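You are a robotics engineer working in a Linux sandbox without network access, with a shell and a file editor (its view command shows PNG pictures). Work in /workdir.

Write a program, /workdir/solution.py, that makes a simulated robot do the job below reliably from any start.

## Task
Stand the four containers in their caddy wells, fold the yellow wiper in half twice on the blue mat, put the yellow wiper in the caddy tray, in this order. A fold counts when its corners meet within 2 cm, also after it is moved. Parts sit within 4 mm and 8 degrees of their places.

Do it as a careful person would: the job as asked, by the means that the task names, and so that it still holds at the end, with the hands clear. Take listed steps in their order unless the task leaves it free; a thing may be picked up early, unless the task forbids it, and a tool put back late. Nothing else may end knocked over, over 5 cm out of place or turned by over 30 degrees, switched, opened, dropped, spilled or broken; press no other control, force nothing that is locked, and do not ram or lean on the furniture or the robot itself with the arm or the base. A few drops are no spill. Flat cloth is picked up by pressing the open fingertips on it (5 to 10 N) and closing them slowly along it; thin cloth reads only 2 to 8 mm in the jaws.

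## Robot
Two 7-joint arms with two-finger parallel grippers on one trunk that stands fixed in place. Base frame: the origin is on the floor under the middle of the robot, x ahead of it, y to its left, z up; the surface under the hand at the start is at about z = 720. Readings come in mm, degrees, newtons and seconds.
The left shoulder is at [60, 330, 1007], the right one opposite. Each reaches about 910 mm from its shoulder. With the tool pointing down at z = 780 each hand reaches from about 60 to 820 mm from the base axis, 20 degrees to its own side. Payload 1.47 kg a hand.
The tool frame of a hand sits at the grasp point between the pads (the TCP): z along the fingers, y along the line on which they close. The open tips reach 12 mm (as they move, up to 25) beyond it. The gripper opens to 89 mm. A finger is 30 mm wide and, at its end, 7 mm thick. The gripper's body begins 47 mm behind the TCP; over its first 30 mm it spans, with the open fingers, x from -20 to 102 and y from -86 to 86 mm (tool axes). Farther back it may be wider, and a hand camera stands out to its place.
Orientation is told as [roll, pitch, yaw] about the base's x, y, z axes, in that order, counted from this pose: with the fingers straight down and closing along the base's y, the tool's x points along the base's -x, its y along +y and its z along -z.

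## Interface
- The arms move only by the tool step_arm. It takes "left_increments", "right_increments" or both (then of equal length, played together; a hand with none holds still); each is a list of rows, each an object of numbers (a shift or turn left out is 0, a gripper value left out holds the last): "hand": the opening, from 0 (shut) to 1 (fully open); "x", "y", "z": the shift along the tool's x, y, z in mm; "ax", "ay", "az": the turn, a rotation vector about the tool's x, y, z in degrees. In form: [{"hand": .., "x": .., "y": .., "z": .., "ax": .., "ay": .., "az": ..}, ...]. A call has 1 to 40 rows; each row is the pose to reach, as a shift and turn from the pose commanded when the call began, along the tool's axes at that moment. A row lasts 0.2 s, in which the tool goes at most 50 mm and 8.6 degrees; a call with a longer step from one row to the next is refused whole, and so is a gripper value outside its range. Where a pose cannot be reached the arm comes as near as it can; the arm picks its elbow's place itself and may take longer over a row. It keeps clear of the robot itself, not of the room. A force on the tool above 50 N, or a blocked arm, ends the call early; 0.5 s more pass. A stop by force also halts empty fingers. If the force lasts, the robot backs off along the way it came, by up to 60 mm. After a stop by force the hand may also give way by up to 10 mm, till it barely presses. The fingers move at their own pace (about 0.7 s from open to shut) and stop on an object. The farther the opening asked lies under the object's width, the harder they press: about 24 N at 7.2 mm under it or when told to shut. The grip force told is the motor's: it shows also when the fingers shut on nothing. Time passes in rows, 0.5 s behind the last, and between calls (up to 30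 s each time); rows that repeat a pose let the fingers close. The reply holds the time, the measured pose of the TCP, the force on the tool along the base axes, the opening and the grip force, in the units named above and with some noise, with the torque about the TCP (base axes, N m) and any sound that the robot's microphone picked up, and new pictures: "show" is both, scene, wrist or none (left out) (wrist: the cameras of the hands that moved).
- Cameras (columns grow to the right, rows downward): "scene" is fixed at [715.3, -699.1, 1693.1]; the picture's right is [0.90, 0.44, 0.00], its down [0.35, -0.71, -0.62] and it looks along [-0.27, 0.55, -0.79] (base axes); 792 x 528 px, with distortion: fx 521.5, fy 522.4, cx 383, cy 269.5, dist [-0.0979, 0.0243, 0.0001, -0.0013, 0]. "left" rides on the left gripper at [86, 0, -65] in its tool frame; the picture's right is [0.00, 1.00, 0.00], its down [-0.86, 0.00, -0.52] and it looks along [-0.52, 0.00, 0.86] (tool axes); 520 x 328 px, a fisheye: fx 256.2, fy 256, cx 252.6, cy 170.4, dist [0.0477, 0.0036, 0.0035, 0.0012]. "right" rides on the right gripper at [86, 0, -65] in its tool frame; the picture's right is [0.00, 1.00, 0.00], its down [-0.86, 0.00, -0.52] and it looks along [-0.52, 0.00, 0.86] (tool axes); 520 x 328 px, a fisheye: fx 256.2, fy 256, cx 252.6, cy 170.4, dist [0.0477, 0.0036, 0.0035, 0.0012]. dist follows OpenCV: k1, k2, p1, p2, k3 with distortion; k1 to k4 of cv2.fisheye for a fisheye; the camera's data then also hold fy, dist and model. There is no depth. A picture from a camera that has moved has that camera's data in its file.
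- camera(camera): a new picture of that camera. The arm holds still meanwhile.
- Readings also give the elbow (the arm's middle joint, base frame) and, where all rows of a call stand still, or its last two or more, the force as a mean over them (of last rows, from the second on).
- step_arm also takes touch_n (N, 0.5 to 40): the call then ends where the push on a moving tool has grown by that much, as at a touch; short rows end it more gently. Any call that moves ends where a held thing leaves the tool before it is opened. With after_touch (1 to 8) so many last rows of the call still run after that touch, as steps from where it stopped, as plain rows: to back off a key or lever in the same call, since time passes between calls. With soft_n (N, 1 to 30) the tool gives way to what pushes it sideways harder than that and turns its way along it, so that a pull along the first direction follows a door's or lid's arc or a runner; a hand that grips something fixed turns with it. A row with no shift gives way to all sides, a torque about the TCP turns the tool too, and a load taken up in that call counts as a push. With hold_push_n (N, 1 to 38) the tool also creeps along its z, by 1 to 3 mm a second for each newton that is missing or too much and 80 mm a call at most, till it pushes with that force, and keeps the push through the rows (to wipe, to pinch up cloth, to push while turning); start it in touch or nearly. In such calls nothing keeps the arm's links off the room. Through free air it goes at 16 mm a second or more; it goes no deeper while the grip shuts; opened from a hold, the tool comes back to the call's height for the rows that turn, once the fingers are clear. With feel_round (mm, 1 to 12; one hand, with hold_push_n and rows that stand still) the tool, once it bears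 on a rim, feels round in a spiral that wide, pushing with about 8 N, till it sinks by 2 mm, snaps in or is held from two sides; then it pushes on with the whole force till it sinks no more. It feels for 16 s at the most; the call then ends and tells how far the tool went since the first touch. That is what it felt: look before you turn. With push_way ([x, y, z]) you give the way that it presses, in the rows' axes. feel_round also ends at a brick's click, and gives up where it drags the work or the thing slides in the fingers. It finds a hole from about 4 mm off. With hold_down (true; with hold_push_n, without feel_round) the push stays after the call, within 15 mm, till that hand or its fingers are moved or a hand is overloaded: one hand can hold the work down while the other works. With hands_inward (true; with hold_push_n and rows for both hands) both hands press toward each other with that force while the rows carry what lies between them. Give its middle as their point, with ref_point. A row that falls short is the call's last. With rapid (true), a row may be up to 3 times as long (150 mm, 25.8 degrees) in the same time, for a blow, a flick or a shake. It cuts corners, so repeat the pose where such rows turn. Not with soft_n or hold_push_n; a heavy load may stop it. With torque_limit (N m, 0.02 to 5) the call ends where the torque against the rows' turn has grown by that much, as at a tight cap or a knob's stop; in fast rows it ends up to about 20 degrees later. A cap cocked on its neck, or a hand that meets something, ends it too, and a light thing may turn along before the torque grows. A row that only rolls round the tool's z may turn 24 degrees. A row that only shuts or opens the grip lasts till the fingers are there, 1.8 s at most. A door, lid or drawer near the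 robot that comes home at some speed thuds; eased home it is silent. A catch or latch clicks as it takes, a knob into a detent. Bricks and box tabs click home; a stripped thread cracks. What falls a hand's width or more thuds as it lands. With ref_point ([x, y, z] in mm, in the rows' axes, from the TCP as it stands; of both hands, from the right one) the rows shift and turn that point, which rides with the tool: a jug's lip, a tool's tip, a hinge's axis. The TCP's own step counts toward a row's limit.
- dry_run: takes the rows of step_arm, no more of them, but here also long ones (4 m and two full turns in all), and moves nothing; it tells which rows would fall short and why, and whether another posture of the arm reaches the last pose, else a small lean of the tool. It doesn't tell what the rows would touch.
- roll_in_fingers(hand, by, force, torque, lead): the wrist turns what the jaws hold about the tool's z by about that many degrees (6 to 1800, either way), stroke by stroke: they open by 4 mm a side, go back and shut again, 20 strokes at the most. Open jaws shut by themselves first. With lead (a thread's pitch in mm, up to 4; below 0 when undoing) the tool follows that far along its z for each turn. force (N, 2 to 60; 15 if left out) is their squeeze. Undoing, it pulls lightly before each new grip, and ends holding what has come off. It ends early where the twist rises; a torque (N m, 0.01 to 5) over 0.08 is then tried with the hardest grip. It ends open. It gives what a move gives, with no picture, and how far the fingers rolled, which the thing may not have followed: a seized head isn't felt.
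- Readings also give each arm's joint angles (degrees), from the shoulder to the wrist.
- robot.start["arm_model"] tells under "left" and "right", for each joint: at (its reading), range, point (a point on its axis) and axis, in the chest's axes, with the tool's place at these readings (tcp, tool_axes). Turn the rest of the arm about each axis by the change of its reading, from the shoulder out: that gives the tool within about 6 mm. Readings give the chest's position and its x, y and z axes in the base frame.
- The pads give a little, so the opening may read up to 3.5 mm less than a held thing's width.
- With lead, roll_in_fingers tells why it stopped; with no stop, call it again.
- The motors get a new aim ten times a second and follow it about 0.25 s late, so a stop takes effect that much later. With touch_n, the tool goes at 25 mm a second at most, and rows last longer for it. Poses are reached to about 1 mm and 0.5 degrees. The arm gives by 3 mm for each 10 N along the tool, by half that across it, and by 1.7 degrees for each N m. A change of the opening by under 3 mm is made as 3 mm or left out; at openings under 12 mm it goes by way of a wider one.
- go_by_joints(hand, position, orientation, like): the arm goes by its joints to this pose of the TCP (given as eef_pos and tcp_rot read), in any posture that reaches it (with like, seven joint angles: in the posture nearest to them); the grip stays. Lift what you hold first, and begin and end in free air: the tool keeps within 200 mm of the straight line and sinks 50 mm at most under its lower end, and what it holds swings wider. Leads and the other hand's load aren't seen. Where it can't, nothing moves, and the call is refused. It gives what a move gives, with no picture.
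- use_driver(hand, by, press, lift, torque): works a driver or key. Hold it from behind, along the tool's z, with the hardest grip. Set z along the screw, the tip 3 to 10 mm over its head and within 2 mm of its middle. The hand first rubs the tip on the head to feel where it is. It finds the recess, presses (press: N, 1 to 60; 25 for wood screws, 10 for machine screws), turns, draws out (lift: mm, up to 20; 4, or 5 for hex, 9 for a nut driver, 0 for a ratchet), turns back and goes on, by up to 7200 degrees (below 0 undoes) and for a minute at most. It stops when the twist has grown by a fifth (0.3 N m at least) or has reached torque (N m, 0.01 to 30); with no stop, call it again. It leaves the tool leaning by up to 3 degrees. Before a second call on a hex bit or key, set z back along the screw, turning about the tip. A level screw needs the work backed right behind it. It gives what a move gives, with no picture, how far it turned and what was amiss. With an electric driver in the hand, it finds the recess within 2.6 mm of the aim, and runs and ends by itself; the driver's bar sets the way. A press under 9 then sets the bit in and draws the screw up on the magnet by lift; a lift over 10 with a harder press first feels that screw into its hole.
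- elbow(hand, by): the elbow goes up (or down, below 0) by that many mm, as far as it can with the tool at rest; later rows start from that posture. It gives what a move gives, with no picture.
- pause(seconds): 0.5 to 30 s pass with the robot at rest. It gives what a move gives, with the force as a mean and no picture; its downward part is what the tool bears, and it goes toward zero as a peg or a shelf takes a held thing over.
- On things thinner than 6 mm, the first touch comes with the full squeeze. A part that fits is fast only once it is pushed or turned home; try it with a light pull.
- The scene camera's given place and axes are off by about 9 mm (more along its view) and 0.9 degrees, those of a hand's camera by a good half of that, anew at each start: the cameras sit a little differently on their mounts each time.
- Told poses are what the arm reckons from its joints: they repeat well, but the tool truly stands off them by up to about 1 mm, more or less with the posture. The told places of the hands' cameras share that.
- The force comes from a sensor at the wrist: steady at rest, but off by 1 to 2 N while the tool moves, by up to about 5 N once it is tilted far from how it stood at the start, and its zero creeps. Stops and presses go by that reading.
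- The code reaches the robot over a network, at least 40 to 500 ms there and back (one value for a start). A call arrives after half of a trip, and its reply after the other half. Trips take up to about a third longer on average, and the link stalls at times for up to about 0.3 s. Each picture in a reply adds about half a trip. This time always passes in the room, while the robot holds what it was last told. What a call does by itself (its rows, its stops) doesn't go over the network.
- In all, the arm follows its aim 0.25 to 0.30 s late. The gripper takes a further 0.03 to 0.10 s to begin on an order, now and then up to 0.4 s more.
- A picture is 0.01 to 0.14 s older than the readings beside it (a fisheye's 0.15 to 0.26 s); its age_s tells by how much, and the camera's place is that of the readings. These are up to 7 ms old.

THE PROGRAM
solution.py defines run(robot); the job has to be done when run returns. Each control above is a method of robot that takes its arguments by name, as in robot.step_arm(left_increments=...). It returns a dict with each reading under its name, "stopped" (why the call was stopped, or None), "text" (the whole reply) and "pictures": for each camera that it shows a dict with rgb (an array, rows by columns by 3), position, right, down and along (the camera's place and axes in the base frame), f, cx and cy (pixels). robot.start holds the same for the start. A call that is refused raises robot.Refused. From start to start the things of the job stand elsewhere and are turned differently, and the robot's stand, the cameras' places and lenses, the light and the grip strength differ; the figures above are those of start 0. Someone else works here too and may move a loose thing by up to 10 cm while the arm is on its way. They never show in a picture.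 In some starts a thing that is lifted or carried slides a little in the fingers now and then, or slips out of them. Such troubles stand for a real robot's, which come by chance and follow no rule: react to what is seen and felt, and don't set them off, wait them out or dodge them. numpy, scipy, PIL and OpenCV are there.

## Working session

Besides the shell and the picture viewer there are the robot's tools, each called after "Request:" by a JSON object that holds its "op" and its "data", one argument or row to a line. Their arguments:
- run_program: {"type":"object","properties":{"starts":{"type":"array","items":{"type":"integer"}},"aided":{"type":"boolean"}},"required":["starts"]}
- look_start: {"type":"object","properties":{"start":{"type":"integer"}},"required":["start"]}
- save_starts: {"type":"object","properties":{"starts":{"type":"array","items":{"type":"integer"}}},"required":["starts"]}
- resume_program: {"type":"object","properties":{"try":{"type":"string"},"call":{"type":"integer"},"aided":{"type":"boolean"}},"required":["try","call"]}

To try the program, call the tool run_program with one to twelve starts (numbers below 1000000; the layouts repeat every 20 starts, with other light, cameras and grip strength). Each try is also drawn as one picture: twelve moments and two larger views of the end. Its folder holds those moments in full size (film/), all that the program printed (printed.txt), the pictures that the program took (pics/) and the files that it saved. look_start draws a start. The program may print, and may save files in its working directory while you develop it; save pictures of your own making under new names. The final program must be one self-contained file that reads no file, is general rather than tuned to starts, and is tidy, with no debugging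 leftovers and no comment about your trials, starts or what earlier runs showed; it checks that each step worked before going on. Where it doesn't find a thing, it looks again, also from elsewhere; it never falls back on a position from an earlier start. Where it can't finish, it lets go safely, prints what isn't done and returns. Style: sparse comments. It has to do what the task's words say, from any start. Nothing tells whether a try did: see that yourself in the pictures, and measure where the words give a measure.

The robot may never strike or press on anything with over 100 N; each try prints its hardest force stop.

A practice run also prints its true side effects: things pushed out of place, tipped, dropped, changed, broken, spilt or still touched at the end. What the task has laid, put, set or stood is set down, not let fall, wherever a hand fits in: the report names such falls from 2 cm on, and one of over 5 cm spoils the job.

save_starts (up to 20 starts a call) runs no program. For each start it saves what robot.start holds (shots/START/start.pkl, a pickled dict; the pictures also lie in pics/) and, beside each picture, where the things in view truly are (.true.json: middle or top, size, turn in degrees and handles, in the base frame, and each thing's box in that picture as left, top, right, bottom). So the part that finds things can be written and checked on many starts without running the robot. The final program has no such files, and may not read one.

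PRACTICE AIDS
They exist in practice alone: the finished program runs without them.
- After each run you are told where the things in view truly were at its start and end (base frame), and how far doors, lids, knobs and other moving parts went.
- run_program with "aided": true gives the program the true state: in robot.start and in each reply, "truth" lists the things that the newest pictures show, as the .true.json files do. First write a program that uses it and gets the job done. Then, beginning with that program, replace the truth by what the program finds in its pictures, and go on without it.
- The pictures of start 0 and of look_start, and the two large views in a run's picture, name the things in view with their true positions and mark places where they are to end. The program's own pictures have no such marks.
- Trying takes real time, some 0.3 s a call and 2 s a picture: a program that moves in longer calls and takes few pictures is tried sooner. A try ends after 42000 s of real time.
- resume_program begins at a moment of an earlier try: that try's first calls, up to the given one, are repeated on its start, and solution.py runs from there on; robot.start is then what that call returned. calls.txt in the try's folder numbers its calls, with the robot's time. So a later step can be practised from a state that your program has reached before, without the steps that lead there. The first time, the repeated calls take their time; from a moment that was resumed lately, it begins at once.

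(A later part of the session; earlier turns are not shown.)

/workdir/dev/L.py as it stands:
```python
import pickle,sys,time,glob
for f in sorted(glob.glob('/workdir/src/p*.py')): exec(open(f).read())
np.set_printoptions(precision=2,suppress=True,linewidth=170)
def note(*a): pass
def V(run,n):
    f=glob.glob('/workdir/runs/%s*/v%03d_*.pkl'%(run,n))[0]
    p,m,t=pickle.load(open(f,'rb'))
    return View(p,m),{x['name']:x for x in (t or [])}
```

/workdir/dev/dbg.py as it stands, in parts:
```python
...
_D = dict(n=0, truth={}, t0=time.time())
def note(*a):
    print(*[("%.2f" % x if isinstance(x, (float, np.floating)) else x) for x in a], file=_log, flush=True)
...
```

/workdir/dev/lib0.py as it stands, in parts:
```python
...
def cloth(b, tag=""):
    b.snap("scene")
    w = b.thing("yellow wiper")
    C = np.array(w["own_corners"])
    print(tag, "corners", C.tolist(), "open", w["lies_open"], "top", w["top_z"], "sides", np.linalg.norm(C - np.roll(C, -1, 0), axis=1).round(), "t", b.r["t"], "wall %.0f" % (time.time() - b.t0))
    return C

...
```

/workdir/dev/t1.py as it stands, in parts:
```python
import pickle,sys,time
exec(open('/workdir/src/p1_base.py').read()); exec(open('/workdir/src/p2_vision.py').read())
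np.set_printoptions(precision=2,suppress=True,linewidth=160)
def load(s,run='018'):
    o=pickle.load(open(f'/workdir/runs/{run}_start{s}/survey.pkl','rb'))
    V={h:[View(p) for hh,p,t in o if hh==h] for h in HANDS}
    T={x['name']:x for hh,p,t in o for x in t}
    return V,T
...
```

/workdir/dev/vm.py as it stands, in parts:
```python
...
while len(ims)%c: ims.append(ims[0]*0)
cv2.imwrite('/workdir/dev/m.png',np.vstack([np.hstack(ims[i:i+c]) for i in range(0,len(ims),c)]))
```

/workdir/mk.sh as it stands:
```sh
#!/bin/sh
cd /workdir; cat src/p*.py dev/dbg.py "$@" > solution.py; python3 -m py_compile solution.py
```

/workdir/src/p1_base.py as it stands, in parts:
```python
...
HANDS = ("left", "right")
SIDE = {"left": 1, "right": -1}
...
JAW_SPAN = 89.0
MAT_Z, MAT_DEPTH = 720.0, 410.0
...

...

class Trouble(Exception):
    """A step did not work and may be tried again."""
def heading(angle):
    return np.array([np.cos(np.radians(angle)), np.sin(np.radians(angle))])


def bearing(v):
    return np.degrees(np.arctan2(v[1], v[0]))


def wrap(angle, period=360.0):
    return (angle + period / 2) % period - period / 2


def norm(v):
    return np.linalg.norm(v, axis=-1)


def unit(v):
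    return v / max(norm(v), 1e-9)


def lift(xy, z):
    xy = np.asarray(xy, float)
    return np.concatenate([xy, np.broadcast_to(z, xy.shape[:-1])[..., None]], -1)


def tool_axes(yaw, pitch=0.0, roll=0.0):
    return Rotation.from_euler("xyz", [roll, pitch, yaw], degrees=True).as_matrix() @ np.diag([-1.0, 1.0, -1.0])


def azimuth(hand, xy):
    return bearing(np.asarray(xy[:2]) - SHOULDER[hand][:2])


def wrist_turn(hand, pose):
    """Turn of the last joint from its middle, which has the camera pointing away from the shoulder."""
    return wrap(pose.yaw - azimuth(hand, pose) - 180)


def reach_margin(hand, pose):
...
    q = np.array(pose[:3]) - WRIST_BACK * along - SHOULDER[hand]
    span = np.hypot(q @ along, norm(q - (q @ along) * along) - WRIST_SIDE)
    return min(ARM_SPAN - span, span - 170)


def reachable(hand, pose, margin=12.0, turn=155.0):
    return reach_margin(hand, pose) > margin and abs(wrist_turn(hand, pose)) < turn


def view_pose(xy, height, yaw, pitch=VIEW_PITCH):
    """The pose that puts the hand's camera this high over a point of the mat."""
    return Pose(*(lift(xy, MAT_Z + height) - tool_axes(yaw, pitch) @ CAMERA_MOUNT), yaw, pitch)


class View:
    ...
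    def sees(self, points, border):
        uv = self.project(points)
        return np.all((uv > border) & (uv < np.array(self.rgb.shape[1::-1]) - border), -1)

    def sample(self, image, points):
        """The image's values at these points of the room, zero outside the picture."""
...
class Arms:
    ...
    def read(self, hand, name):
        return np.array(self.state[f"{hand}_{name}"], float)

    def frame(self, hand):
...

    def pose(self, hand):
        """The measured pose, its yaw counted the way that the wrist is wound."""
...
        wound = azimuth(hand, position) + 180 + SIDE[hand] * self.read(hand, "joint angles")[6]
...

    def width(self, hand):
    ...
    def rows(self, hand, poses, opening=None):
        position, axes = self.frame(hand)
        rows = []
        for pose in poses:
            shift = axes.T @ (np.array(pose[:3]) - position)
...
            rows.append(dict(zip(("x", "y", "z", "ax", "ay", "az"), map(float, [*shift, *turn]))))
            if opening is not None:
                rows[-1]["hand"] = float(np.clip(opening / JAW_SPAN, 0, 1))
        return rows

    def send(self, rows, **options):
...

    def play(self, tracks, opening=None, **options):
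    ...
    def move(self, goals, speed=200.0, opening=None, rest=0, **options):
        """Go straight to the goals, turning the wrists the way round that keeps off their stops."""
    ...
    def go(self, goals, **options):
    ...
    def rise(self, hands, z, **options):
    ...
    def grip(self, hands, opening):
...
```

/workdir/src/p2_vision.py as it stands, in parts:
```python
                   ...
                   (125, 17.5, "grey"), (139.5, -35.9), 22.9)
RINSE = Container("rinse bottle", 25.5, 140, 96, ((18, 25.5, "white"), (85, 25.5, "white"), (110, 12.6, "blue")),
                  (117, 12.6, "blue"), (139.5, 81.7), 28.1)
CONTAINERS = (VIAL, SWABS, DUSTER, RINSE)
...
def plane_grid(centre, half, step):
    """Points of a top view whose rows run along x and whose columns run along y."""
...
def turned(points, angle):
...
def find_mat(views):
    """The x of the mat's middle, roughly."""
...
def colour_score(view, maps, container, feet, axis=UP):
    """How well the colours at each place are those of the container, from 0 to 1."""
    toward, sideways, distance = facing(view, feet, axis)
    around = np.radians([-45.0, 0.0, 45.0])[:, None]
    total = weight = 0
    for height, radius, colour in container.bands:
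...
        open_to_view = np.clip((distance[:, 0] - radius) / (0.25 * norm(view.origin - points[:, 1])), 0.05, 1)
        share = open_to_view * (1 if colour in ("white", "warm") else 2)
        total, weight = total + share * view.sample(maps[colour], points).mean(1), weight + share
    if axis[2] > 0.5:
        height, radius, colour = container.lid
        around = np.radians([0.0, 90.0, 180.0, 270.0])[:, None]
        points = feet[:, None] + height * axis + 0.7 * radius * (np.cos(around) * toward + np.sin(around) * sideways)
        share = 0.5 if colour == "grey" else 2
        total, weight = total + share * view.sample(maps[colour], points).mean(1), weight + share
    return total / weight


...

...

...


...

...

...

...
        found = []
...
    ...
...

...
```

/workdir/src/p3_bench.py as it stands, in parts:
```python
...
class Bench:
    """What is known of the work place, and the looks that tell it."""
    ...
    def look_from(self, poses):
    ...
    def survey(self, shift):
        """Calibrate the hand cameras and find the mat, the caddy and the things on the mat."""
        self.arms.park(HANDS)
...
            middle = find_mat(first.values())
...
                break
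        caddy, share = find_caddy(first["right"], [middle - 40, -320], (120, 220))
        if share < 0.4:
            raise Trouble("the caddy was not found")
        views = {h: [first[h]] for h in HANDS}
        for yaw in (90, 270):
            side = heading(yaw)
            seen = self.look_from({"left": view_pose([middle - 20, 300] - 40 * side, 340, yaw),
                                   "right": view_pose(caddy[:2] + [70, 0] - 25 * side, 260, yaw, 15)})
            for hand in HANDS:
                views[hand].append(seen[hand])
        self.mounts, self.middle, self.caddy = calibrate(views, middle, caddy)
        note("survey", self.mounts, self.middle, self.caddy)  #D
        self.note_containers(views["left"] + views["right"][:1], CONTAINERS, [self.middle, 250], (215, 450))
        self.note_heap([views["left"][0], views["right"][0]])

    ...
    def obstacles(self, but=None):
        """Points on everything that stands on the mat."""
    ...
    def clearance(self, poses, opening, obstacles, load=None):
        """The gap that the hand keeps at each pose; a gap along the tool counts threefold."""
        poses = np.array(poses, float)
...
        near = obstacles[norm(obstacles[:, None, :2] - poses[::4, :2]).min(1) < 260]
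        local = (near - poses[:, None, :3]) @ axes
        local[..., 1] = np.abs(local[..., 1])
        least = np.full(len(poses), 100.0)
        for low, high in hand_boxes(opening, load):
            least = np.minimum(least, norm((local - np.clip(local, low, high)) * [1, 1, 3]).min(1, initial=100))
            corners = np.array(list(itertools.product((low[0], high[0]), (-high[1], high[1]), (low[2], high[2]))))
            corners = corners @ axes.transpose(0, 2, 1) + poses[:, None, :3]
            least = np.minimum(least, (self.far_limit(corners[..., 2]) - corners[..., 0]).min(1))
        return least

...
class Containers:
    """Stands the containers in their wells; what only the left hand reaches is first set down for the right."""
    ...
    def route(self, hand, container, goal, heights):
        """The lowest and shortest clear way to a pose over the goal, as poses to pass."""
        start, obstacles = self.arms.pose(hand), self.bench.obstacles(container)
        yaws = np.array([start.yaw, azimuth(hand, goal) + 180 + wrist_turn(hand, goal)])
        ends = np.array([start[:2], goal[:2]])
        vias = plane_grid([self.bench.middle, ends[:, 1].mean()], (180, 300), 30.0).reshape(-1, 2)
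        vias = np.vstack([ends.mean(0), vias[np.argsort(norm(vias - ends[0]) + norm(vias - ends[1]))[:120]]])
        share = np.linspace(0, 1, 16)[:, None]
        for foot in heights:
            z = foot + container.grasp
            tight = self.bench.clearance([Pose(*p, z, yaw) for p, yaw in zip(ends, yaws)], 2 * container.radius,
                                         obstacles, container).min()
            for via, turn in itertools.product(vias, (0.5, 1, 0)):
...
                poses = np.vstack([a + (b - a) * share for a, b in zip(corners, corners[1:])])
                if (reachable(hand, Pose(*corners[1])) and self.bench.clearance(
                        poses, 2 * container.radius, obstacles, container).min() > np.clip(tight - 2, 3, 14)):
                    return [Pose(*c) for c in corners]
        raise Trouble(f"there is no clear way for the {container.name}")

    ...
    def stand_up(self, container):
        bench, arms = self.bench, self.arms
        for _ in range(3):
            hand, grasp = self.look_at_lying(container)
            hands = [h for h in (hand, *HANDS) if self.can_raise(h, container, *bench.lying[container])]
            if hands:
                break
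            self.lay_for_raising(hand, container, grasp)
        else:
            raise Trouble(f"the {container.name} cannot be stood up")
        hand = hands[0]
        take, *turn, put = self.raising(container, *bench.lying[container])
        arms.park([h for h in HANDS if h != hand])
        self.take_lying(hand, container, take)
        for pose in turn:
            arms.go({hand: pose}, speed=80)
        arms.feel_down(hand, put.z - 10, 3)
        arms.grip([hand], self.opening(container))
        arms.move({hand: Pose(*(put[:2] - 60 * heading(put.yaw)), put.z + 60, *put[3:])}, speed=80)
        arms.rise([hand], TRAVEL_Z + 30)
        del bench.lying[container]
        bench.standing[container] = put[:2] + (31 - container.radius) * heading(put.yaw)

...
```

```bash
cd /workdir; python3 - <<'E'
s=open('src/p1_base.py').read()
s=s.replace('''# A tool pose: yaw 0 has the camera on the robot's side, pitch tips the fingers toward the camera.
Pose = namedtuple("Pose", "x y z yaw pitch", defaults=(0.0,))''','''# A tool pose: yaw 0 has the camera on the robot's side, pitch tips the fingers toward the camera, roll sideways.
Pose = namedtuple("Pose", "x y z yaw pitch roll", defaults=(0.0, 0.0))''')
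s=s.replace("tool_axes(pose.yaw, pose.pitch)","tool_axes(*pose[3:])")
s=s.replace('''        position, axes = self.frame(hand)
        yaw = bearing(axes[:, 1]) - 90
        wound = azimuth(hand, position) + 180 + SIDE[hand] * self.read(hand, "joint angles")[6]
        pitch = np.degrees(np.arctan2(axes[2, 0], -axes[2, 2]))
        return Pose(*position, wound + wrap(yaw - wound), pitch)
''','''        position, (roll, pitch, yaw) = self.read(hand, "eef_pos"), self.read(hand, "tcp_rot")
        wound = azimuth(hand, position) + 180 + SIDE[hand] * self.read(hand, "joint angles")[6]
        return Pose(*position, wound + wrap(yaw - wound), pitch, roll)
''')
open('src/p1_base.py','w').write(s)

s=open('src/p2_vision.py').read()
s=s.replace('((30, 25.5, "white"), (84, 25.5, "white"),','((18, 25.5, "white"), (85, 25.5, "white"),')
s=s.replace('''        points = feet[:, None] + height * axis + radius * (np.cos(around) * toward + np.sin(around) * sideways)
        open_to_view''','''        points = (feet[:, None] + (height + 5 * around) * axis
                  + radius * (np.cos(around) * toward + np.sin(around) * sideways))
        open_to_view''')
s+='''

# ---------------------------------------------------------------- seeing the wiper

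CLOTH = 296.0
Corner = namedtuple("Corner", "tip legs quality")


class Outline:
    """The wiper's outline on the mat, as points 1 mm apart that run counterclockwise."""

    def __init__(self, view, centre, near_edge, z=MAT_Z + 2):
        grid = plane_grid(centre, (260, 420), 1.0)
        points = lift(grid, z)
        r, g, b = cv2.split(view.sample(view.rgb, points))
        warm = np.minimum(r, g)
        mask = ((warm - b) / (warm + b + 20) > 0.2) & (g > 0.68 * r) & (grid[..., 0] > near_edge - 25)
        mask = cv2.morphologyEx(mask.astype(np.uint8), cv2.MORPH_OPEN, np.ones((3, 3), np.uint8))
        contours = cv2.findContours(mask, cv2.RETR_EXTERNAL, cv2.CHAIN_APPROX_NONE)[0]
        contour = max(contours, key=cv2.contourArea, default=None)
        if contour is None or cv2.contourArea(contour) < 5000:
            raise Trouble("the wiper is not in view")
        self.origin, self.area = grid[0, 0], cv2.contourArea(contour)
        self.shade = cv2.GaussianBlur(np.log(warm + 10), (0, 0), 1.5)
        self.mask = cv2.drawContours(np.zeros_like(mask), [contour], 0, 1, -1)
        self.middle = grid[self.mask > 0].mean(0)
        line = ndimage.gaussian_filter1d(contour[:, 0, ::-1].astype(float), 1.5, axis=0, mode="wrap") + self.origin
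        if cv2.contourArea(line.astype(np.float32), True) < 0:
            line = line[::-1]
        length = np.r_[0, np.cumsum(norm(np.diff(line, axis=0)))]
        self.points = np.stack([np.interp(np.arange(length[-1]), length, c) for c in line.T], -1)
        self.whole = view.sees(lift(self.points, z), 3).all()

    def at(self, image, points):
        return ndimage.map_coordinates(image, np.moveaxis(points - self.origin, -1, 0), order=1)

    def corners(self):
        """Tips of the outline, rated by how much they look like a bare corner of the cloth."""
        points, count = self.points, len(self.points)
        ahead, behind = np.roll(points, -22, 0) - points, np.roll(points, 22, 0) - points
        opening = (bearing(behind.T) - bearing(ahead.T)) % 360
        found = []
        for i in np.flatnonzero((opening == ndimage.minimum_filter1d(opening, 31, mode="wrap")) & (opening < 135)):
            legs, anchors, bent = [], [], 0
            for way in (1, -1):
                leg = points[(i + way * np.arange(6, 36)) % count]
                _, spread, axes = np.linalg.svd(leg - leg.mean(0), full_matrices=False)
                legs.append(axes[0] * np.sign(axes[0] @ (leg[-1] - leg[0])))
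                anchors.append(leg.mean(0))
                bent = max(bent, spread[1] / np.sqrt(len(leg)))
            legs = np.array(legs)
            angle = (bearing(legs[1]) - bearing(legs[0])) % 360
            if not 25 < angle < 150:
                continue
            tip = anchors[0] + legs[0] * np.linalg.solve((legs * [[1], [-1]]).T, anchors[1] - anchors[0])[0]
            blunt = norm(tip - points[i])
            patch = self.at(self.shade, tip + plane_grid([22, 22], 16, 2.0) @ legs)
            flaws = np.array([(angle - 90) / 22, bent / 1.2, max(blunt - 2.5, 0) / 4, patch.std() / 0.12])
            found.append(Corner(tip if blunt < 8 else points[i], legs, 1 / (1 + flaws @ flaws)))
        return sorted(found, key=lambda corner: -corner.quality)

    def box(self):
        """The middle and turn (within 45 degrees) of the rectangle that the outline's straight parts lie on,
        and for its sides at the turn plus 0, 90, 180 and 270 degrees how far out they lie, from end to end."""
        points = self.points
        normals = bearing((np.roll(points, -8, 0) - np.roll(points, 8, 0)).T) - 90
        turn = np.degrees(np.angle(np.exp(4j * np.radians(normals)).sum())) / 4
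        for width in (6.0, 3.0, 2.0):
            weights = np.exp(-(wrap(normals - turn, 90) / width) ** 2) + 1e-9
            turn += np.average(wrap(normals - turn, 90), weights=weights)
        local = turned(points - self.middle, -turn)
        middle = self.middle + turned((np.percentile(local, 8, 0) + np.percentile(local, 92, 0)) / 2, turn)
        return middle, turn

    def extent(self, start, direction, offsets):
        """How far the wiper reaches in a direction, along lines at these offsets to its left."""
        steps = np.arange(0, 330, 0.5)
        lines = start + np.asarray(offsets)[:, None, None] * heading(direction + 90) + steps[:, None] * heading(direction)
        inside = self.at(self.mask.astype(np.float32), lines) > 0.5
        return np.where(inside.any(1), steps[-1] - steps[inside[:, ::-1].argmax(1)], 0)
'''
s=s.replace('''        """The middle and turn (within 45 degrees) of the rectangle that the outline's straight parts lie on,
        and for its sides at the turn plus 0, 90, 180 and 270 degrees how far out they lie, from end to end."""''','''        """The middle and turn (within 45 degrees) of the rectangle that the outline's straight parts lie on."""''')
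open('src/p2_vision.py','w').write(s)

s=open('src/p3_bench.py').read()
s=s.replace('''        first = self.look_from({h: view_pose([520 + shift, 320 * SIDE[h]], 380, 180) for h in HANDS})
        middle = find_mat(first.values())
''','''        middle = 470 + shift
        for _ in range(2):
            over = middle
            first = self.look_from({h: view_pose([over + 50, 320 * SIDE[h]], 380, 180) for h in HANDS})
            middle = find_mat(first.values())
            if abs(middle - over) < 55:
                break
''')
s=s.replace('''        axes = Rotation.from_euler("yz", poses[:, [4, 3]], degrees=True).as_matrix() * [-1, 1, -1]''','''        axes = Rotation.from_euler("xyz", poses[:, :2:-1], degrees=True).as_matrix() * [-1, 1, -1]''')
s=s.replace("[(*p, z, yaw, 0) for p, yaw in zip(ends, yaws)]","[Pose(*p, z, yaw) for p, yaw in zip(ends, yaws)]")
s=s.replace('''                corners = np.array([(*ends[0], z, yaws[0], 0), (*via, z, yaws[0] + turn * (yaws[1] - yaws[0]), 0),
                                    (*ends[1], z, yaws[1], 0)])''','''                corners = np.array([Pose(*ends[0], z, yaws[0]), Pose(*via, z, yaws[0] + turn * (yaws[1] - yaws[0])),
                                    Pose(*ends[1], z, yaws[1])])''')
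s=s.replace("Pose(*(put[:2] - 60 * heading(put.yaw)), put.z + 60, put.yaw, put.pitch)","Pose(*(put[:2] - 60 * heading(put.yaw)), put.z + 60, *put[3:])")
open('src/p3_bench.py','w').write(s)
E
cat > src/p4_cloth.py <<'E'


# ---------------------------------------------------------------- the wiper

PINCH, PINCH_BACK, PINCH_IN = 44.0, 27.0, 14.0
TOUCH_Z = 750.0

# Two hands abreast: their middle, the direction from the right to the left one, their gap and height, and their lean.
Pair = namedtuple("Pair", "x y line gap z lean", defaults=(0.0,))


def pair_poses(pair, outward=False):
    """The hands of a pair; their cameras face each other unless they are too close for that."""
    poses = {}
    for hand in HANDS:
        flipped = (hand == "right") != outward
        spot = np.array(pair[:2]) + SIDE[hand] * pair.gap / 2 * heading(pair.line)
        poses[hand] = Pose(*spot, pair.z, pair.line + 180 * flipped, 0.0, pair.lean if flipped else -pair.lean)
    return poses


class Wiper:
    """Spreads the wiper, folds it by lifting it at each fold line, and draws it into the tray."""

    def __init__(self, bench):
        self.bench, self.arms = bench, bench.arms
        self.spot = bench.heap.mean(0) if len(bench.heap) else np.array([bench.middle, 0.0])
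        bench.heap = np.zeros((0, 2))

    @property
    def near_edge(self):
        return self.bench.middle - MAT_DEPTH / 2

    @property
    def lane(self):
        """The y along which two hands can work clear of the caddy."""
        return max(0.0, self.bench.caddy[1] + 340)

    def look(self, tag="", hands=HANDS, height=400):
        """The wiper's outline, from over its middle."""
        bench = self.bench
        for attempt in range(4):
            options = [(h, view_pose(self.spot, height + 15 * attempt, yaw)) for h in hands for yaw in (180, 150, 210)]
            hand, pose = max(options, key=lambda o: min(reach_margin(*o), 40) - 0.1 * abs(o[1].yaw - 180) - SIDE[o[0]])
            self.make_room([h for h in hands if h != hand])
            outline = Outline(bench.look_from({hand: pose})[hand], self.spot, self.near_edge)
            shift, self.spot = norm(outline.middle - self.spot), outline.middle
            show(tag, outline, self)  #D
            if outline.whole and shift < 60:
                break
        return outline

    def make_room(self, hands):
        self.arms.rise(HANDS if len(hands) == 0 else hands, 860.0) if hands else None
        aside = {h: Pose(400, self.spot[1] + 330 * SIDE[h], 980, self.arms.pose(h).yaw) for h in hands}
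        aside = {h: p._replace(yaw=azimuth(h, p) + 180 + np.clip(wrist_turn(h, p), -110, 110)) for h, p in aside.items()
                 if SIDE[h] * (self.arms.pose(h).y - p.y) < -20}
        if aside:
            self.arms.move(aside, speed=240)

    def held(self, hand):
        return self.arms.width(hand) > 0.9

    def pinch(self, poses, openings):
        """Press the open fingertips on the cloth and shut them along it, wider where that gathered nothing."""
        arms = self.arms
        arms.rise(poses, 880.0)
        arms.go({h: p._replace(z=880.0) for h, p in poses.items()}, opening=openings[0], speed=240)
        for opening in openings:
            arms.go({h: p._replace(z=775.0) for h, p in poses.items()}, opening=opening)
            arms.move({h: p._replace(z=TOUCH_Z + 2) for h, p in poses.items()}, speed=80)
            ramp = [opening] * 4 + list(np.arange(opening - 9, 13, -9)) + [0.0]
            arms.send({h: [{"hand": float(w / JAW_SPAN)} for w in ramp] for h in poses}, hold_push_n=7)
            note("  pinch", opening, {h: (arms.width(h), float(arms.read(h, "gripper_force")), float(arms.pose(h).z)) for h in poses})  #D
            poses = {h: p for h, p in poses.items() if not self.held(h)}
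            if not poses:
                return
        raise Trouble("the fingers gathered no cloth")

    def release(self, hands, opening=40.0):
        self.arms.grip(hands, opening)
        self.arms.rise(hands, 860.0)

    def pair(self):
        left, right = (np.array(self.arms.pose(h)[:3]) for h in HANDS)
        middle, across = (left + right) / 2, (left - right)[:2]
        return Pair(*middle[:2], wrap(bearing(across) - 90) + 90, norm(across), middle[2])

    def sweep(self, pairs, speed=110.0, outward=False):
        """Move both hands through these places, holding the wiper."""
        tracks = {h: [] for h in HANDS}
        for a, b in zip(np.array(pairs), np.array(pairs[1:])):
            steps = int(np.ceil(max(norm((b - a)[[0, 1, 3, 4]]) / (0.2 * speed), norm((b - a)[[2, 5]]) / 5, 1)))
            for share in np.linspace(0, 1, steps + 1)[1:]:
                for hand, pose in pair_poses(Pair(*(a + (b - a) * share)), outward).items():
                    tracks[hand].append(pose)
        stopped = self.arms.play(tracks)
        if stopped or not all(self.held(h) for h in HANDS):
            raise Trouble(f"the wiper slipped out ({stopped})")
        if any(norm(self.arms.read(h, "eef_pos") - tracks[h][-1][:3]) > 10 for h in HANDS):
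            raise Trouble("the hands fell short")

    def stretch(self, pair):
        """Draw the hands apart till the cloth between them is taut."""
        def pull():
            return (self.arms.read("right", "force") - self.arms.read("left", "force"))[:2] @ heading(pair.line) / 2
        slack = pull()
        while pull() - slack < 0.9 and pair.gap < 385:
            wider = pair._replace(gap=pair.gap + (12 if pair.gap < 240 or pair.gap > 290 else 6))
            self.sweep([pair, wider], 50)
            pair = wider
        note("  stretch", pair.gap, pull(), slack)  #D
        return pair._replace(gap=pair.gap - 4)

    def leaned(self, pair):
        """The pair, with the fingers leaned outward as far as the arms need to reach it."""
        for lean in (0, 10, 20, 30):
            if all(reachable(h, p, 15, 175) for h, p in pair_poses(pair._replace(lean=lean)).items()):
                break
        return pair._replace(lean=lean)

    def hang_and_lay(self, way):
        """Let the wiper hang taut from both hands, then draw it flat onto the mat along x, its held tips ahead."""
        arms, start = self.arms, self.pair()
        centre = min(self.bench.middle - 10, self.near_edge + 175)
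        arms.move({h: arms.pose(h)._replace(z=800.0) for h in HANDS}, speed=100)
        hang = Pair(np.clip(start.x, 330, 520), self.lane, 90, min(start.gap - 4, 250), 1055)
        arms.go(pair_poses(start._replace(z=900.0, gap=hang.gap)), speed=140)
        self.sweep([start._replace(z=900.0, gap=hang.gap), hang], 140)
        hang = self.stretch(hang)
        peek("hang")  #D
        top = self.leaned(hang._replace(x=centre - way * 185, z=1030))
        low = hang._replace(x=centre + way * 105, z=775)
        self.sweep([hang, top, low._replace(x=low.x - way * 22), low, low._replace(x=low.x - way * 5, z=TOUCH_Z)])
        peek("laid")  #D
        arms.send({h: [{"hand": 0.0}] * 4 for h in HANDS}, hold_push_n=3)
        rows = {}
        for hand in HANDS:
            here, shares = arms.pose(hand), np.linspace(0, 1, 7)[1:]
            rows[hand] = arms.rows(hand, [here._replace(x=here.x + way * 26 * s) for s in shares])
            for row, share in zip(rows[hand], shares):
                row["hand"] = float(max(0.15, 0.55 * share))
        arms.send(rows, hold_push_n=3)
        arms.rise(HANDS, 860.0)
        self.spot = np.array([centre, self.lane])

    @staticmethod
    def corner_pose(corner, toward):
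        """The pinch at a corner that gathers a pleat along the edge which leads in this direction."""
        k = np.argmax(corner.legs @ toward)
        along = corner.legs[k]
        inward = heading(bearing(along) + (90, -90)[k])
        slant = corner.legs[1 - k] @ along / max(corner.legs[1 - k] @ inward, 0.4)
        spot = corner.tip + PINCH_BACK * inward + (PINCH_IN + PINCH_BACK * np.clip(slant, 0, 1)) * along
        return Pose(*spot, TOUCH_Z, bearing(along) + 180)

    def can_pinch(self, hand, pose):
        bench = self.bench
        return (reachable(hand, pose) and reachable(hand, pose._replace(z=880.0)) and pose.x > self.near_edge + 10
                and bench.clearance([pose], PINCH, bench.obstacles())[0] > 5)

    def edge_pinches(self, outline):
        """The best pinches at both ends of one edge, with the way along x that their tips will point."""
        best = None
        for left, right in itertools.permutations(outline.corners()[:6], 2):
            span = left.tip - right.tip
            k = np.argmax(right.legs @ span)
            aligned = min(right.legs[k] @ unit(span), -left.legs[1 - k] @ unit(span))
            poses = {"left": self.corner_pose(left, -span), "right": self.corner_pose(right, span)}
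            score = min(left.quality, right.quality) - max(abs(norm(span) - CLOTH) - 5, 0) / 100 - 5 * (1 - aligned)
            if (score > 0.2 and norm(span) > 255 and abs(wrap(bearing(span) - 90)) < 100
                    and all(self.can_pinch(h, p) for h, p in poses.items()) and (best is None or score > best[0])):
                best = score, poses, (1, -1)[k]
        note("  edge", best and (round(best[0], 2), best[2]))  #D
        return best and best[1:]

    def draw_out(self, outline):
        """Hang the wiper by one corner and draw it out to the left; the right hand then takes a neighbouring corner."""
        arms = self.arms
        options = [(c.quality, self.corner_pose(c, leg)) for c in outline.corners() for leg in c.legs]
        options = [o for o in options if self.can_pinch("left", o[1])]
        if not options:
            raise Trouble("no corner of the wiper can be taken")
        quality, pose = max(options, key=lambda o: o[0] - abs(wrist_turn("left", o[1])) / 5000)
        note("  single", quality, np.array(pose))  #D
        self.make_room(["right"])
        self.pinch({"left": pose}, (PINCH, 53, 62))
        x, y = min(self.bench.middle - 10, 530), self.lane - 90
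        arms.go({"left": pose._replace(z=900.0)}, speed=140)
        for pose in (Pose(min(x, 470), y, 1130, 90), Pose(x, y + 20, 1090, 90), Pose(x, y + 400, 790, 90)):
            arms.go({"left": pose}, speed=140)
        self.spot = np.array([x, y + 170])
        outline = self.look("kite", ["right"])
        tip = np.array([x, y + 400])
        options = [(c.quality - abs(norm(c.tip - tip) - 255) / 150, c) for c in outline.corners()
                   if 200 < norm(c.tip - tip) < 290]
        options = [o for o in options if self.can_pinch("right", self.corner_pose(o[1], tip - o[1].tip))]
        note("  partners", [(round(q, 2), c.tip.round(), round(norm(c.tip - tip))) for q, c in options])  #D
        if not options:
            self.arms.move({"left": arms.pose("left")._replace(z=TOUCH_Z + 2)})
            self.release(["left"], 49)
            return None
        corner = max(options, key=lambda o: o[0])[1]
        self.pinch({"right": self.corner_pose(corner, tip - corner.tip)}, (PINCH, 53, 62))
        return (1, -1)[np.argmax(corner.legs @ (tip - corner.tip))]

    def let_go(self):
        """Lower whatever is still held and open the hands."""
        arms = self.arms
        holding = [h for h in HANDS if 0.9 < arms.width(h) < 30]
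        free = [h for h in HANDS if h not in holding]
        if free:
            self.release(free)
            self.make_room(free)
        if holding:
            poses = {h: arms.pose(h) for h in holding}
            shift = np.array([min(self.bench.middle, 540), self.lane]) - np.mean([p[:2] for p in poses.values()], 0)
            drop = np.mean([p.z for p in poses.values()]) - TOUCH_Z
            shift = shift * min(1, drop / max(norm(shift), 1))
            arms.move({h: Pose(*(p[:2] + shift), TOUCH_Z + 25, p.yaw) for h, p in poses.items()}, speed=110)
            self.spot = np.mean([arms.pose(h)[:2] for h in holding], 0)
            self.release(holding, 49)

    def spread_once(self, outline):
        pinches = self.edge_pinches(outline)
        if pinches:
            self.pinch(pinches[0], (PINCH, 53, 62))
            self.hang_and_lay(pinches[1])
        else:
            way = self.draw_out(outline)
            if way:
                self.hang_and_lay(way)
E
cat >> dev/dbg.py <<'E'
def corners_true():
    t = _D["truth"].get("yellow wiper")
    return np.array(t["own_corners"]) if t else None
def tell(tag):
    C = corners_true()
    if C is not None:
        note("  T", tag, C.astype(int).tolist(), "sides", norm(C - np.roll(C, -1, 0)).round().astype(int).tolist(), "diag", norm(C[:2] - C[2:]).round().astype(int).tolist(), _D["truth"]["yellow wiper"]["lies_open"], "wall %.0f" % (time.time() - _D["t0"]))
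def peek(tag):
    if _D.get("aided"):
        r = _D["robot"].camera(camera="scene")
        for t in r.get("truth") or []:
            _D["truth"][t["name"]] = t
        tell(tag)
_look = Bench.look
def _look2(self, hand):
    _D["robot"], _D["aided"] = self.robot, "truth" in self.robot.start
    _D["view"] = _look(self, hand)
    return _D["view"]
Bench.look = _look2
def show(tag, o, w):
    v = _D["view"]; c = o.middle; H = 225
    im = np.ascontiguousarray(v.sample(v.rgb, lift(plane_grid(c, H, 1.0), 722))[::-1, ::-1, ::-1]).astype(np.uint8)
    px = lambda p: (int(round(H - (p[1] - c[1]))), int(round(H - (p[0] - c[0]))))
    for k in o.corners():
        cv2.putText(im, "%d" % (k.quality * 100), px(k.tip - 16 * k.legs.sum(0) + [-5, 10]), 0, .5, (255, 255, 255), 1)
    C = corners_true()
    for i, p in enumerate(C if C is not None else []):
        cv2.circle(im, px(p), 2, (0, 0, 255), -1); cv2.putText(im, str(i), px(p + [3, -3, 0]), 0, .5, (0, 0, 255), 1)
    cv2.putText(im, "v%d %s (%d,%d)" % (_D["n"], tag, *c), (3, 16), 0, .55, (0, 255, 0), 2)
    cv2.imwrite("c%03d.png" % _D["n"], im)
    tell("v%d %s" % (_D["n"], tag))
def save_bench(b):
    pickle.dump((b.mounts, b.middle, b.caddy, b.heap), open("bench.pkl", "wb"))
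def load_bench(robot, path):
    b = Bench(robot)
    b.arms.state = robot.pause(seconds=0.5)
    b.mounts, b.middle, b.caddy, b.heap = pickle.load(open(path, "rb"))
    b.seated = set(CONTAINERS)
    _D["robot"], _D["aided"] = robot, "truth" in robot.start
    return b
E
cat > dev/m2.py <<'E'
def run(robot):
    bench = Bench(robot)
    bench.survey(0)
    Containers(bench).run()
    save_bench(bench)
    robot.pause(seconds=0.5)
    w = Wiper(bench)
    for k in range(3):
        try:
            w.spread_once(w.look("r%d" % k))
        except Trouble as t:
            note("TROUBLE", str(t)[:120], [np.array(bench.arms.pose(h)) for h in HANDS])
            w.let_go()
    w.look("end")
E
cat > dev/cm.py <<'E'
import sys,glob,cv2,numpy as np
# cm.py size pattern [pattern..] : one row of cloth top views per run folder
S=int(sys.argv[1]); rows=[]
for pat in sys.argv[2:]:
    pat,_,sl=pat.partition('@')
    for d in sorted(glob.glob('/workdir/runs/'+pat+('' if 'start' in pat else '_*'))):
        f=sorted(glob.glob(d+'/c*.png'))
        if sl: f=eval('f['+sl+']')
        ims=[cv2.resize(cv2.imread(x),(S,S),interpolation=cv2.INTER_AREA) for x in f]
        n=1560//S
        for i in range(0,len(ims),n):
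            r=np.hstack((ims[i:i+n]+[ims[0]*0]*n)[:n]); cv2.putText(r,d.split('start')[-1],(3,S-5),0,.5,(255,0,255),2); rows.append(r)
im=np.vstack(rows); w=np.flatnonzero(im.any((0,2))).max()+1
cv2.imwrite('/workdir/dev/m.png',im[:,:w])
E
./mk.sh dev/m2.py; python3 - <<'E'
exec(open('/workdir/dev/L.py').read())
v,T=V('020',47); o=Outline(v,np.array([467,45.]),275); print(o.area,o.middle,o.whole,[(c.tip,round(c.quality,2),bearing(c.legs.T)) for c in o.corners()],o.box(),o.extent(o.middle,0,[0,10]))
for h,p in pair_poses(Pair(600,0,90,268,1000,20)).items(): print(h,p,tool_axes(*p[3:])[:,2])
c=o.corners()[0]; print(Wiper.corner_pose(c,c.legs[0]),Wiper.corner_pose(c,c.legs[1]))
E
```

```text
25352.0 [450.99  28.02] True [(array([569.88,  64.65]), np.float64(0.62), array([ 135.89, -140.03])), (array([414.13, -93.66]), np.float64(0.61), array([ 31.65, 119.33])), (array([347.03,   2.56]), np.float64(0.41), array([-48.83,  59.95])), (array([407.25,  96.48]), np.float64(0.22), array([-124.76,  -12.63])), (array([503.79, 138.58]), np.float64(0.11), array([-165.01,  -55.93])), (array([478.85, 138.  ]), np.float64(0.1), array([-122.15,  -11.72])), (array([531.03,  32.57]), np.float64(0.06), array([  38.93, -176.46]))] (array([452.84,  32.62]), np.float64(-44.71602401261971)) [73.5 87.5]
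left Pose(x=np.float64(600.0), y=np.float64(134.0), z=1000, yaw=90, pitch=0.0, roll=-20) [ 0.34 -0.   -0.94]
right Pose(x=np.float64(600.0), y=np.float64(-134.0), z=1000, yaw=270, pitch=0.0, roll=20) [ 0.34 -0.   -0.94]
Pose(x=np.float64(539.023697428587), y=np.float64(56.95060290579461), z=750.0, yaw=np.float64(315.89269108175375), pitch=0.0, roll=0.0) Pose(x=np.float64(539.6585822915475), y=np.float64(74.5440438017045), z=750.0, yaw=np.float64(39.973899703848645), pitch=0.0, roll=0.0)
```

```bash
cd /workdir && ls && cat mk.sh && cat src/p1_base.py
```

```text
__pycache__
dev
mk.sh
pics
runs
shots
solution.py
src
start0
#!/bin/sh
cd /workdir; cat src/p*.py dev/dbg.py "$@" > solution.py; python3 -m py_compile solution.py
"""Stand four containers in their wells, fold the wiper twice and put it in the tray.

Lengths are in mm, angles in degrees, all in the base frame.
"""
import itertools
from collections import namedtuple

import cv2
import numpy as np
from scipy import ndimage
from scipy.optimize import least_squares, minimize
from scipy.spatial.transform import Rotation

HANDS = ("left", "right")
SIDE = {"left": 1, "right": -1}
SHOULDER = {"left": np.array([60.0, 330.0, 1007.0]), "right": np.array([60.0, -330.0, 1007.0])}
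ARM_SPAN, WRIST_BACK, WRIST_SIDE = 649.0, 247.0, 76.0
CAMERA_MOUNT = np.array([86.0, 0.0, -65.0])
JAW_SPAN = 89.0
MAT_Z, MAT_DEPTH = 720.0, 410.0
VIEW_PITCH = 19.0

# A tool pose: yaw 0 has the camera on the robot's side, pitch tips the fingers toward the camera, roll sideways.
Pose = namedtuple("Pose", "x y z yaw pitch roll", defaults=(0.0, 0.0))


class Trouble(Exception):
    """A step did not work and may be tried again."""


def heading(angle):
    return np.array([np.cos(np.radians(angle)), np.sin(np.radians(angle))])


def bearing(v):
    return np.degrees(np.arctan2(v[1], v[0]))


def wrap(angle, period=360.0):
    return (angle + period / 2) % period - period / 2


def norm(v):
    return np.linalg.norm(v, axis=-1)


def unit(v):
    return v / max(norm(v), 1e-9)


def lift(xy, z):
    xy = np.asarray(xy, float)
    return np.concatenate([xy, np.broadcast_to(z, xy.shape[:-1])[..., None]], -1)


def tool_axes(yaw, pitch=0.0, roll=0.0):
    return Rotation.from_euler("xyz", [roll, pitch, yaw], degrees=True).as_matrix() @ np.diag([-1.0, 1.0, -1.0])


def azimuth(hand, xy):
    return bearing(np.asarray(xy[:2]) - SHOULDER[hand][:2])


def wrist_turn(hand, pose):
    """Turn of the last joint from its middle, which has the camera pointing away from the shoulder."""
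    return wrap(pose.yaw - azimuth(hand, pose) - 180)


def reach_margin(hand, pose):
    along = tool_axes(*pose[3:])[:, 2]
    q = np.array(pose[:3]) - WRIST_BACK * along - SHOULDER[hand]
    span = np.hypot(q @ along, norm(q - (q @ along) * along) - WRIST_SIDE)
    return min(ARM_SPAN - span, span - 170)


def reachable(hand, pose, margin=12.0, turn=155.0):
    return reach_margin(hand, pose) > margin and abs(wrist_turn(hand, pose)) < turn


def view_pose(xy, height, yaw, pitch=VIEW_PITCH):
    """The pose that puts the hand's camera this high over a point of the mat."""
    return Pose(*(lift(xy, MAT_Z + height) - tool_axes(yaw, pitch) @ CAMERA_MOUNT), yaw, pitch)


class View:
    """A fisheye picture with its camera; `mount` corrects the camera's told place and axes."""

    def __init__(self, picture, mount=np.zeros(6)):
        self.picture = picture
        self.rgb = np.asarray(picture["rgb"], np.float32)
        self.remount(mount)

    def remount(self, mount):
        told = np.array([self.picture[k] for k in ("right", "down", "along")], float).T
        self.origin = np.array(self.picture["position"], float) + told @ mount[:3]
        self.axes = told @ Rotation.from_rotvec(mount[3:], degrees=True).as_matrix()

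    def _radius(self, t):
        k, s = self.picture["dist"], t * t
        return t * (1 + s * (k[0] + s * (k[1] + s * (k[2] + s * k[3]))))

    def project(self, points):
        c, q = self.picture, (np.asarray(points, float) - self.origin) @ self.axes
        r = np.maximum(np.hypot(q[..., 0], q[..., 1]), 1e-9)
        scale = self._radius(np.arctan2(r, q[..., 2])) / r
        return q[..., :2] * scale[..., None] * [c["f"], c["fy"]] + [c["cx"], c["cy"]]

    def rays(self, pixels):
        c = self.picture
        q = (np.asarray(pixels, float) - [c["cx"], c["cy"]]) / [c["f"], c["fy"]]
        r = np.maximum(norm(q), 1e-9)
        grid = np.linspace(0, 1.5, 600)
        t = np.interp(r, self._radius(grid), grid)
        return lift(q * (np.sin(t) / r)[..., None], np.cos(t)) @ self.axes.T

    def on_plane(self, pixels, z):
        d = self.rays(pixels)
        return self.origin[:2] + d[..., :2] * ((z - self.origin[2]) / np.minimum(d[..., 2], -1e-3))[..., None]

    def sees(self, points, border):
        uv = self.project(points)
        return np.all((uv > border) & (uv < np.array(self.rgb.shape[1::-1]) - border), -1)

    def sample(self, image, points):
        """The image's values at these points of the room, zero outside the picture."""
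        uv = self.project(points)
        count = uv.size // 2
        padded = np.zeros((-(-count // 512) * 512, 2), np.float32)
        padded[:count] = uv.reshape(-1, 2)
        out = cv2.remap(image, padded.reshape(-1, 512, 2), None, cv2.INTER_LINEAR)
        return out.reshape((-1,) + image.shape[2:])[:count].reshape(uv.shape[:-1] + image.shape[2:])


class Arms:
    """Straight moves in the base frame, for one hand or both."""

    def __init__(self, robot):
        self.robot = robot
        self.state = robot.start

    def read(self, hand, name):
        return np.array(self.state[f"{hand}_{name}"], float)

    def frame(self, hand):
        roll, pitch, yaw = self.read(hand, "tcp_rot")
        return self.read(hand, "eef_pos"), tool_axes(yaw, pitch, roll)

    def pose(self, hand):
        """The measured pose, its yaw counted the way that the wrist is wound."""
        position, (roll, pitch, yaw) = self.read(hand, "eef_pos"), self.read(hand, "tcp_rot")
        wound = azimuth(hand, position) + 180 + SIDE[hand] * self.read(hand, "joint angles")[6]
        return Pose(*position, wound + wrap(yaw - wound), pitch, roll)

    def width(self, hand):
        return float(self.read(hand, "grip_width"))

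    def rows(self, hand, poses, opening=None):
        position, axes = self.frame(hand)
        rows = []
        for pose in poses:
            shift = axes.T @ (np.array(pose[:3]) - position)
            turn = Rotation.from_matrix(axes.T @ tool_axes(*pose[3:])).as_rotvec(degrees=True)
            rows.append(dict(zip(("x", "y", "z", "ax", "ay", "az"), map(float, [*shift, *turn]))))
            if opening is not None:
                rows[-1]["hand"] = float(np.clip(opening / JAW_SPAN, 0, 1))
        return rows

    def send(self, rows, **options):
        self.state = self.robot.step_arm(**{f"{h}_increments": r for h, r in rows.items()}, **options)
        return self.state["stopped"]

    def play(self, tracks, opening=None, **options):
        for first in range(0, len(next(iter(tracks.values()))), 40):
            stopped = self.send({h: self.rows(h, t[first:first + 40], opening) for h, t in tracks.items()}, **options)
            if stopped:
                return stopped
        return None

    def move(self, goals, speed=200.0, opening=None, rest=0, **options):
        """Go straight to the goals, turning the wrists the way round that keeps off their stops."""
        legs, steps = {}, 1
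        for hand, goal in goals.items():
            start = np.array(self.pose(hand))
            end = np.array(goal._replace(yaw=azimuth(hand, goal) + 180 + wrist_turn(hand, goal)))
            legs[hand] = start, end
            steps = max(steps, norm(end[:3] - start[:3]) / (0.2 * speed), norm(end[3:] - start[3:]) / 8)
        shares = np.r_[np.linspace(0, 1, int(np.ceil(steps)) + 1)[1:], np.ones(rest)]
        return self.play({h: [Pose(*(a + (b - a) * s)) for s in shares] for h, (a, b) in legs.items()},
                         opening, **options)

    def go(self, goals, **options):
        stopped = self.move(goals, **options)
        short = [h for h, goal in goals.items() if norm(self.read(h, "eef_pos") - goal[:3]) > 8]
        if stopped or short:
            raise Trouble(f"a move ended early ({stopped or 'out of reach'})")

    def rise(self, hands, z, **options):
        low = {h: self.pose(h)._replace(z=z) for h in hands if self.pose(h).z < z - 2}
        if low:
            self.move(low, **options)

    def grip(self, hands, opening):
        return self.send({h: [{"hand": float(np.clip(opening / JAW_SPAN, 0, 1))}] for h in hands})

    def feel_down(self, hand, z, force=4.0, speed=12.0):
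        """Lower the hand to z or to a touch; tells whether it touched."""
        return bool(self.move({hand: self.pose(hand)._replace(z=z)}, speed=speed, touch_n=force))

    def park(self, hands):
        """Bring the hands to their own sides, with the elbows up."""
        homes = {h: Pose(380.0, 550.0 if h == "left" else -480.0, 1020.0, 180.0) for h in hands}
        away = [h for h in hands if norm(self.read(h, "eef_pos") - homes[h][:3]) > 10]
        self.rise(away, 930.0)
        if away:
            self.move({h: homes[h] for h in away}, speed=240)
        for hand in away:
            if abs(self.read(hand, "joint angles")[2]) > 35:
                like = [-SIDE[hand] * azimuth(hand, homes[hand]), -20, 0, 125, 0, 75, 0]
                try:
                    self.state = self.robot.go_by_joints(hand=hand, position=list(homes[hand][:3]),
                                                         orientation=[0, 0, 180], like=[float(a) for a in like])
                except self.robot.Refused:
                    pass
```

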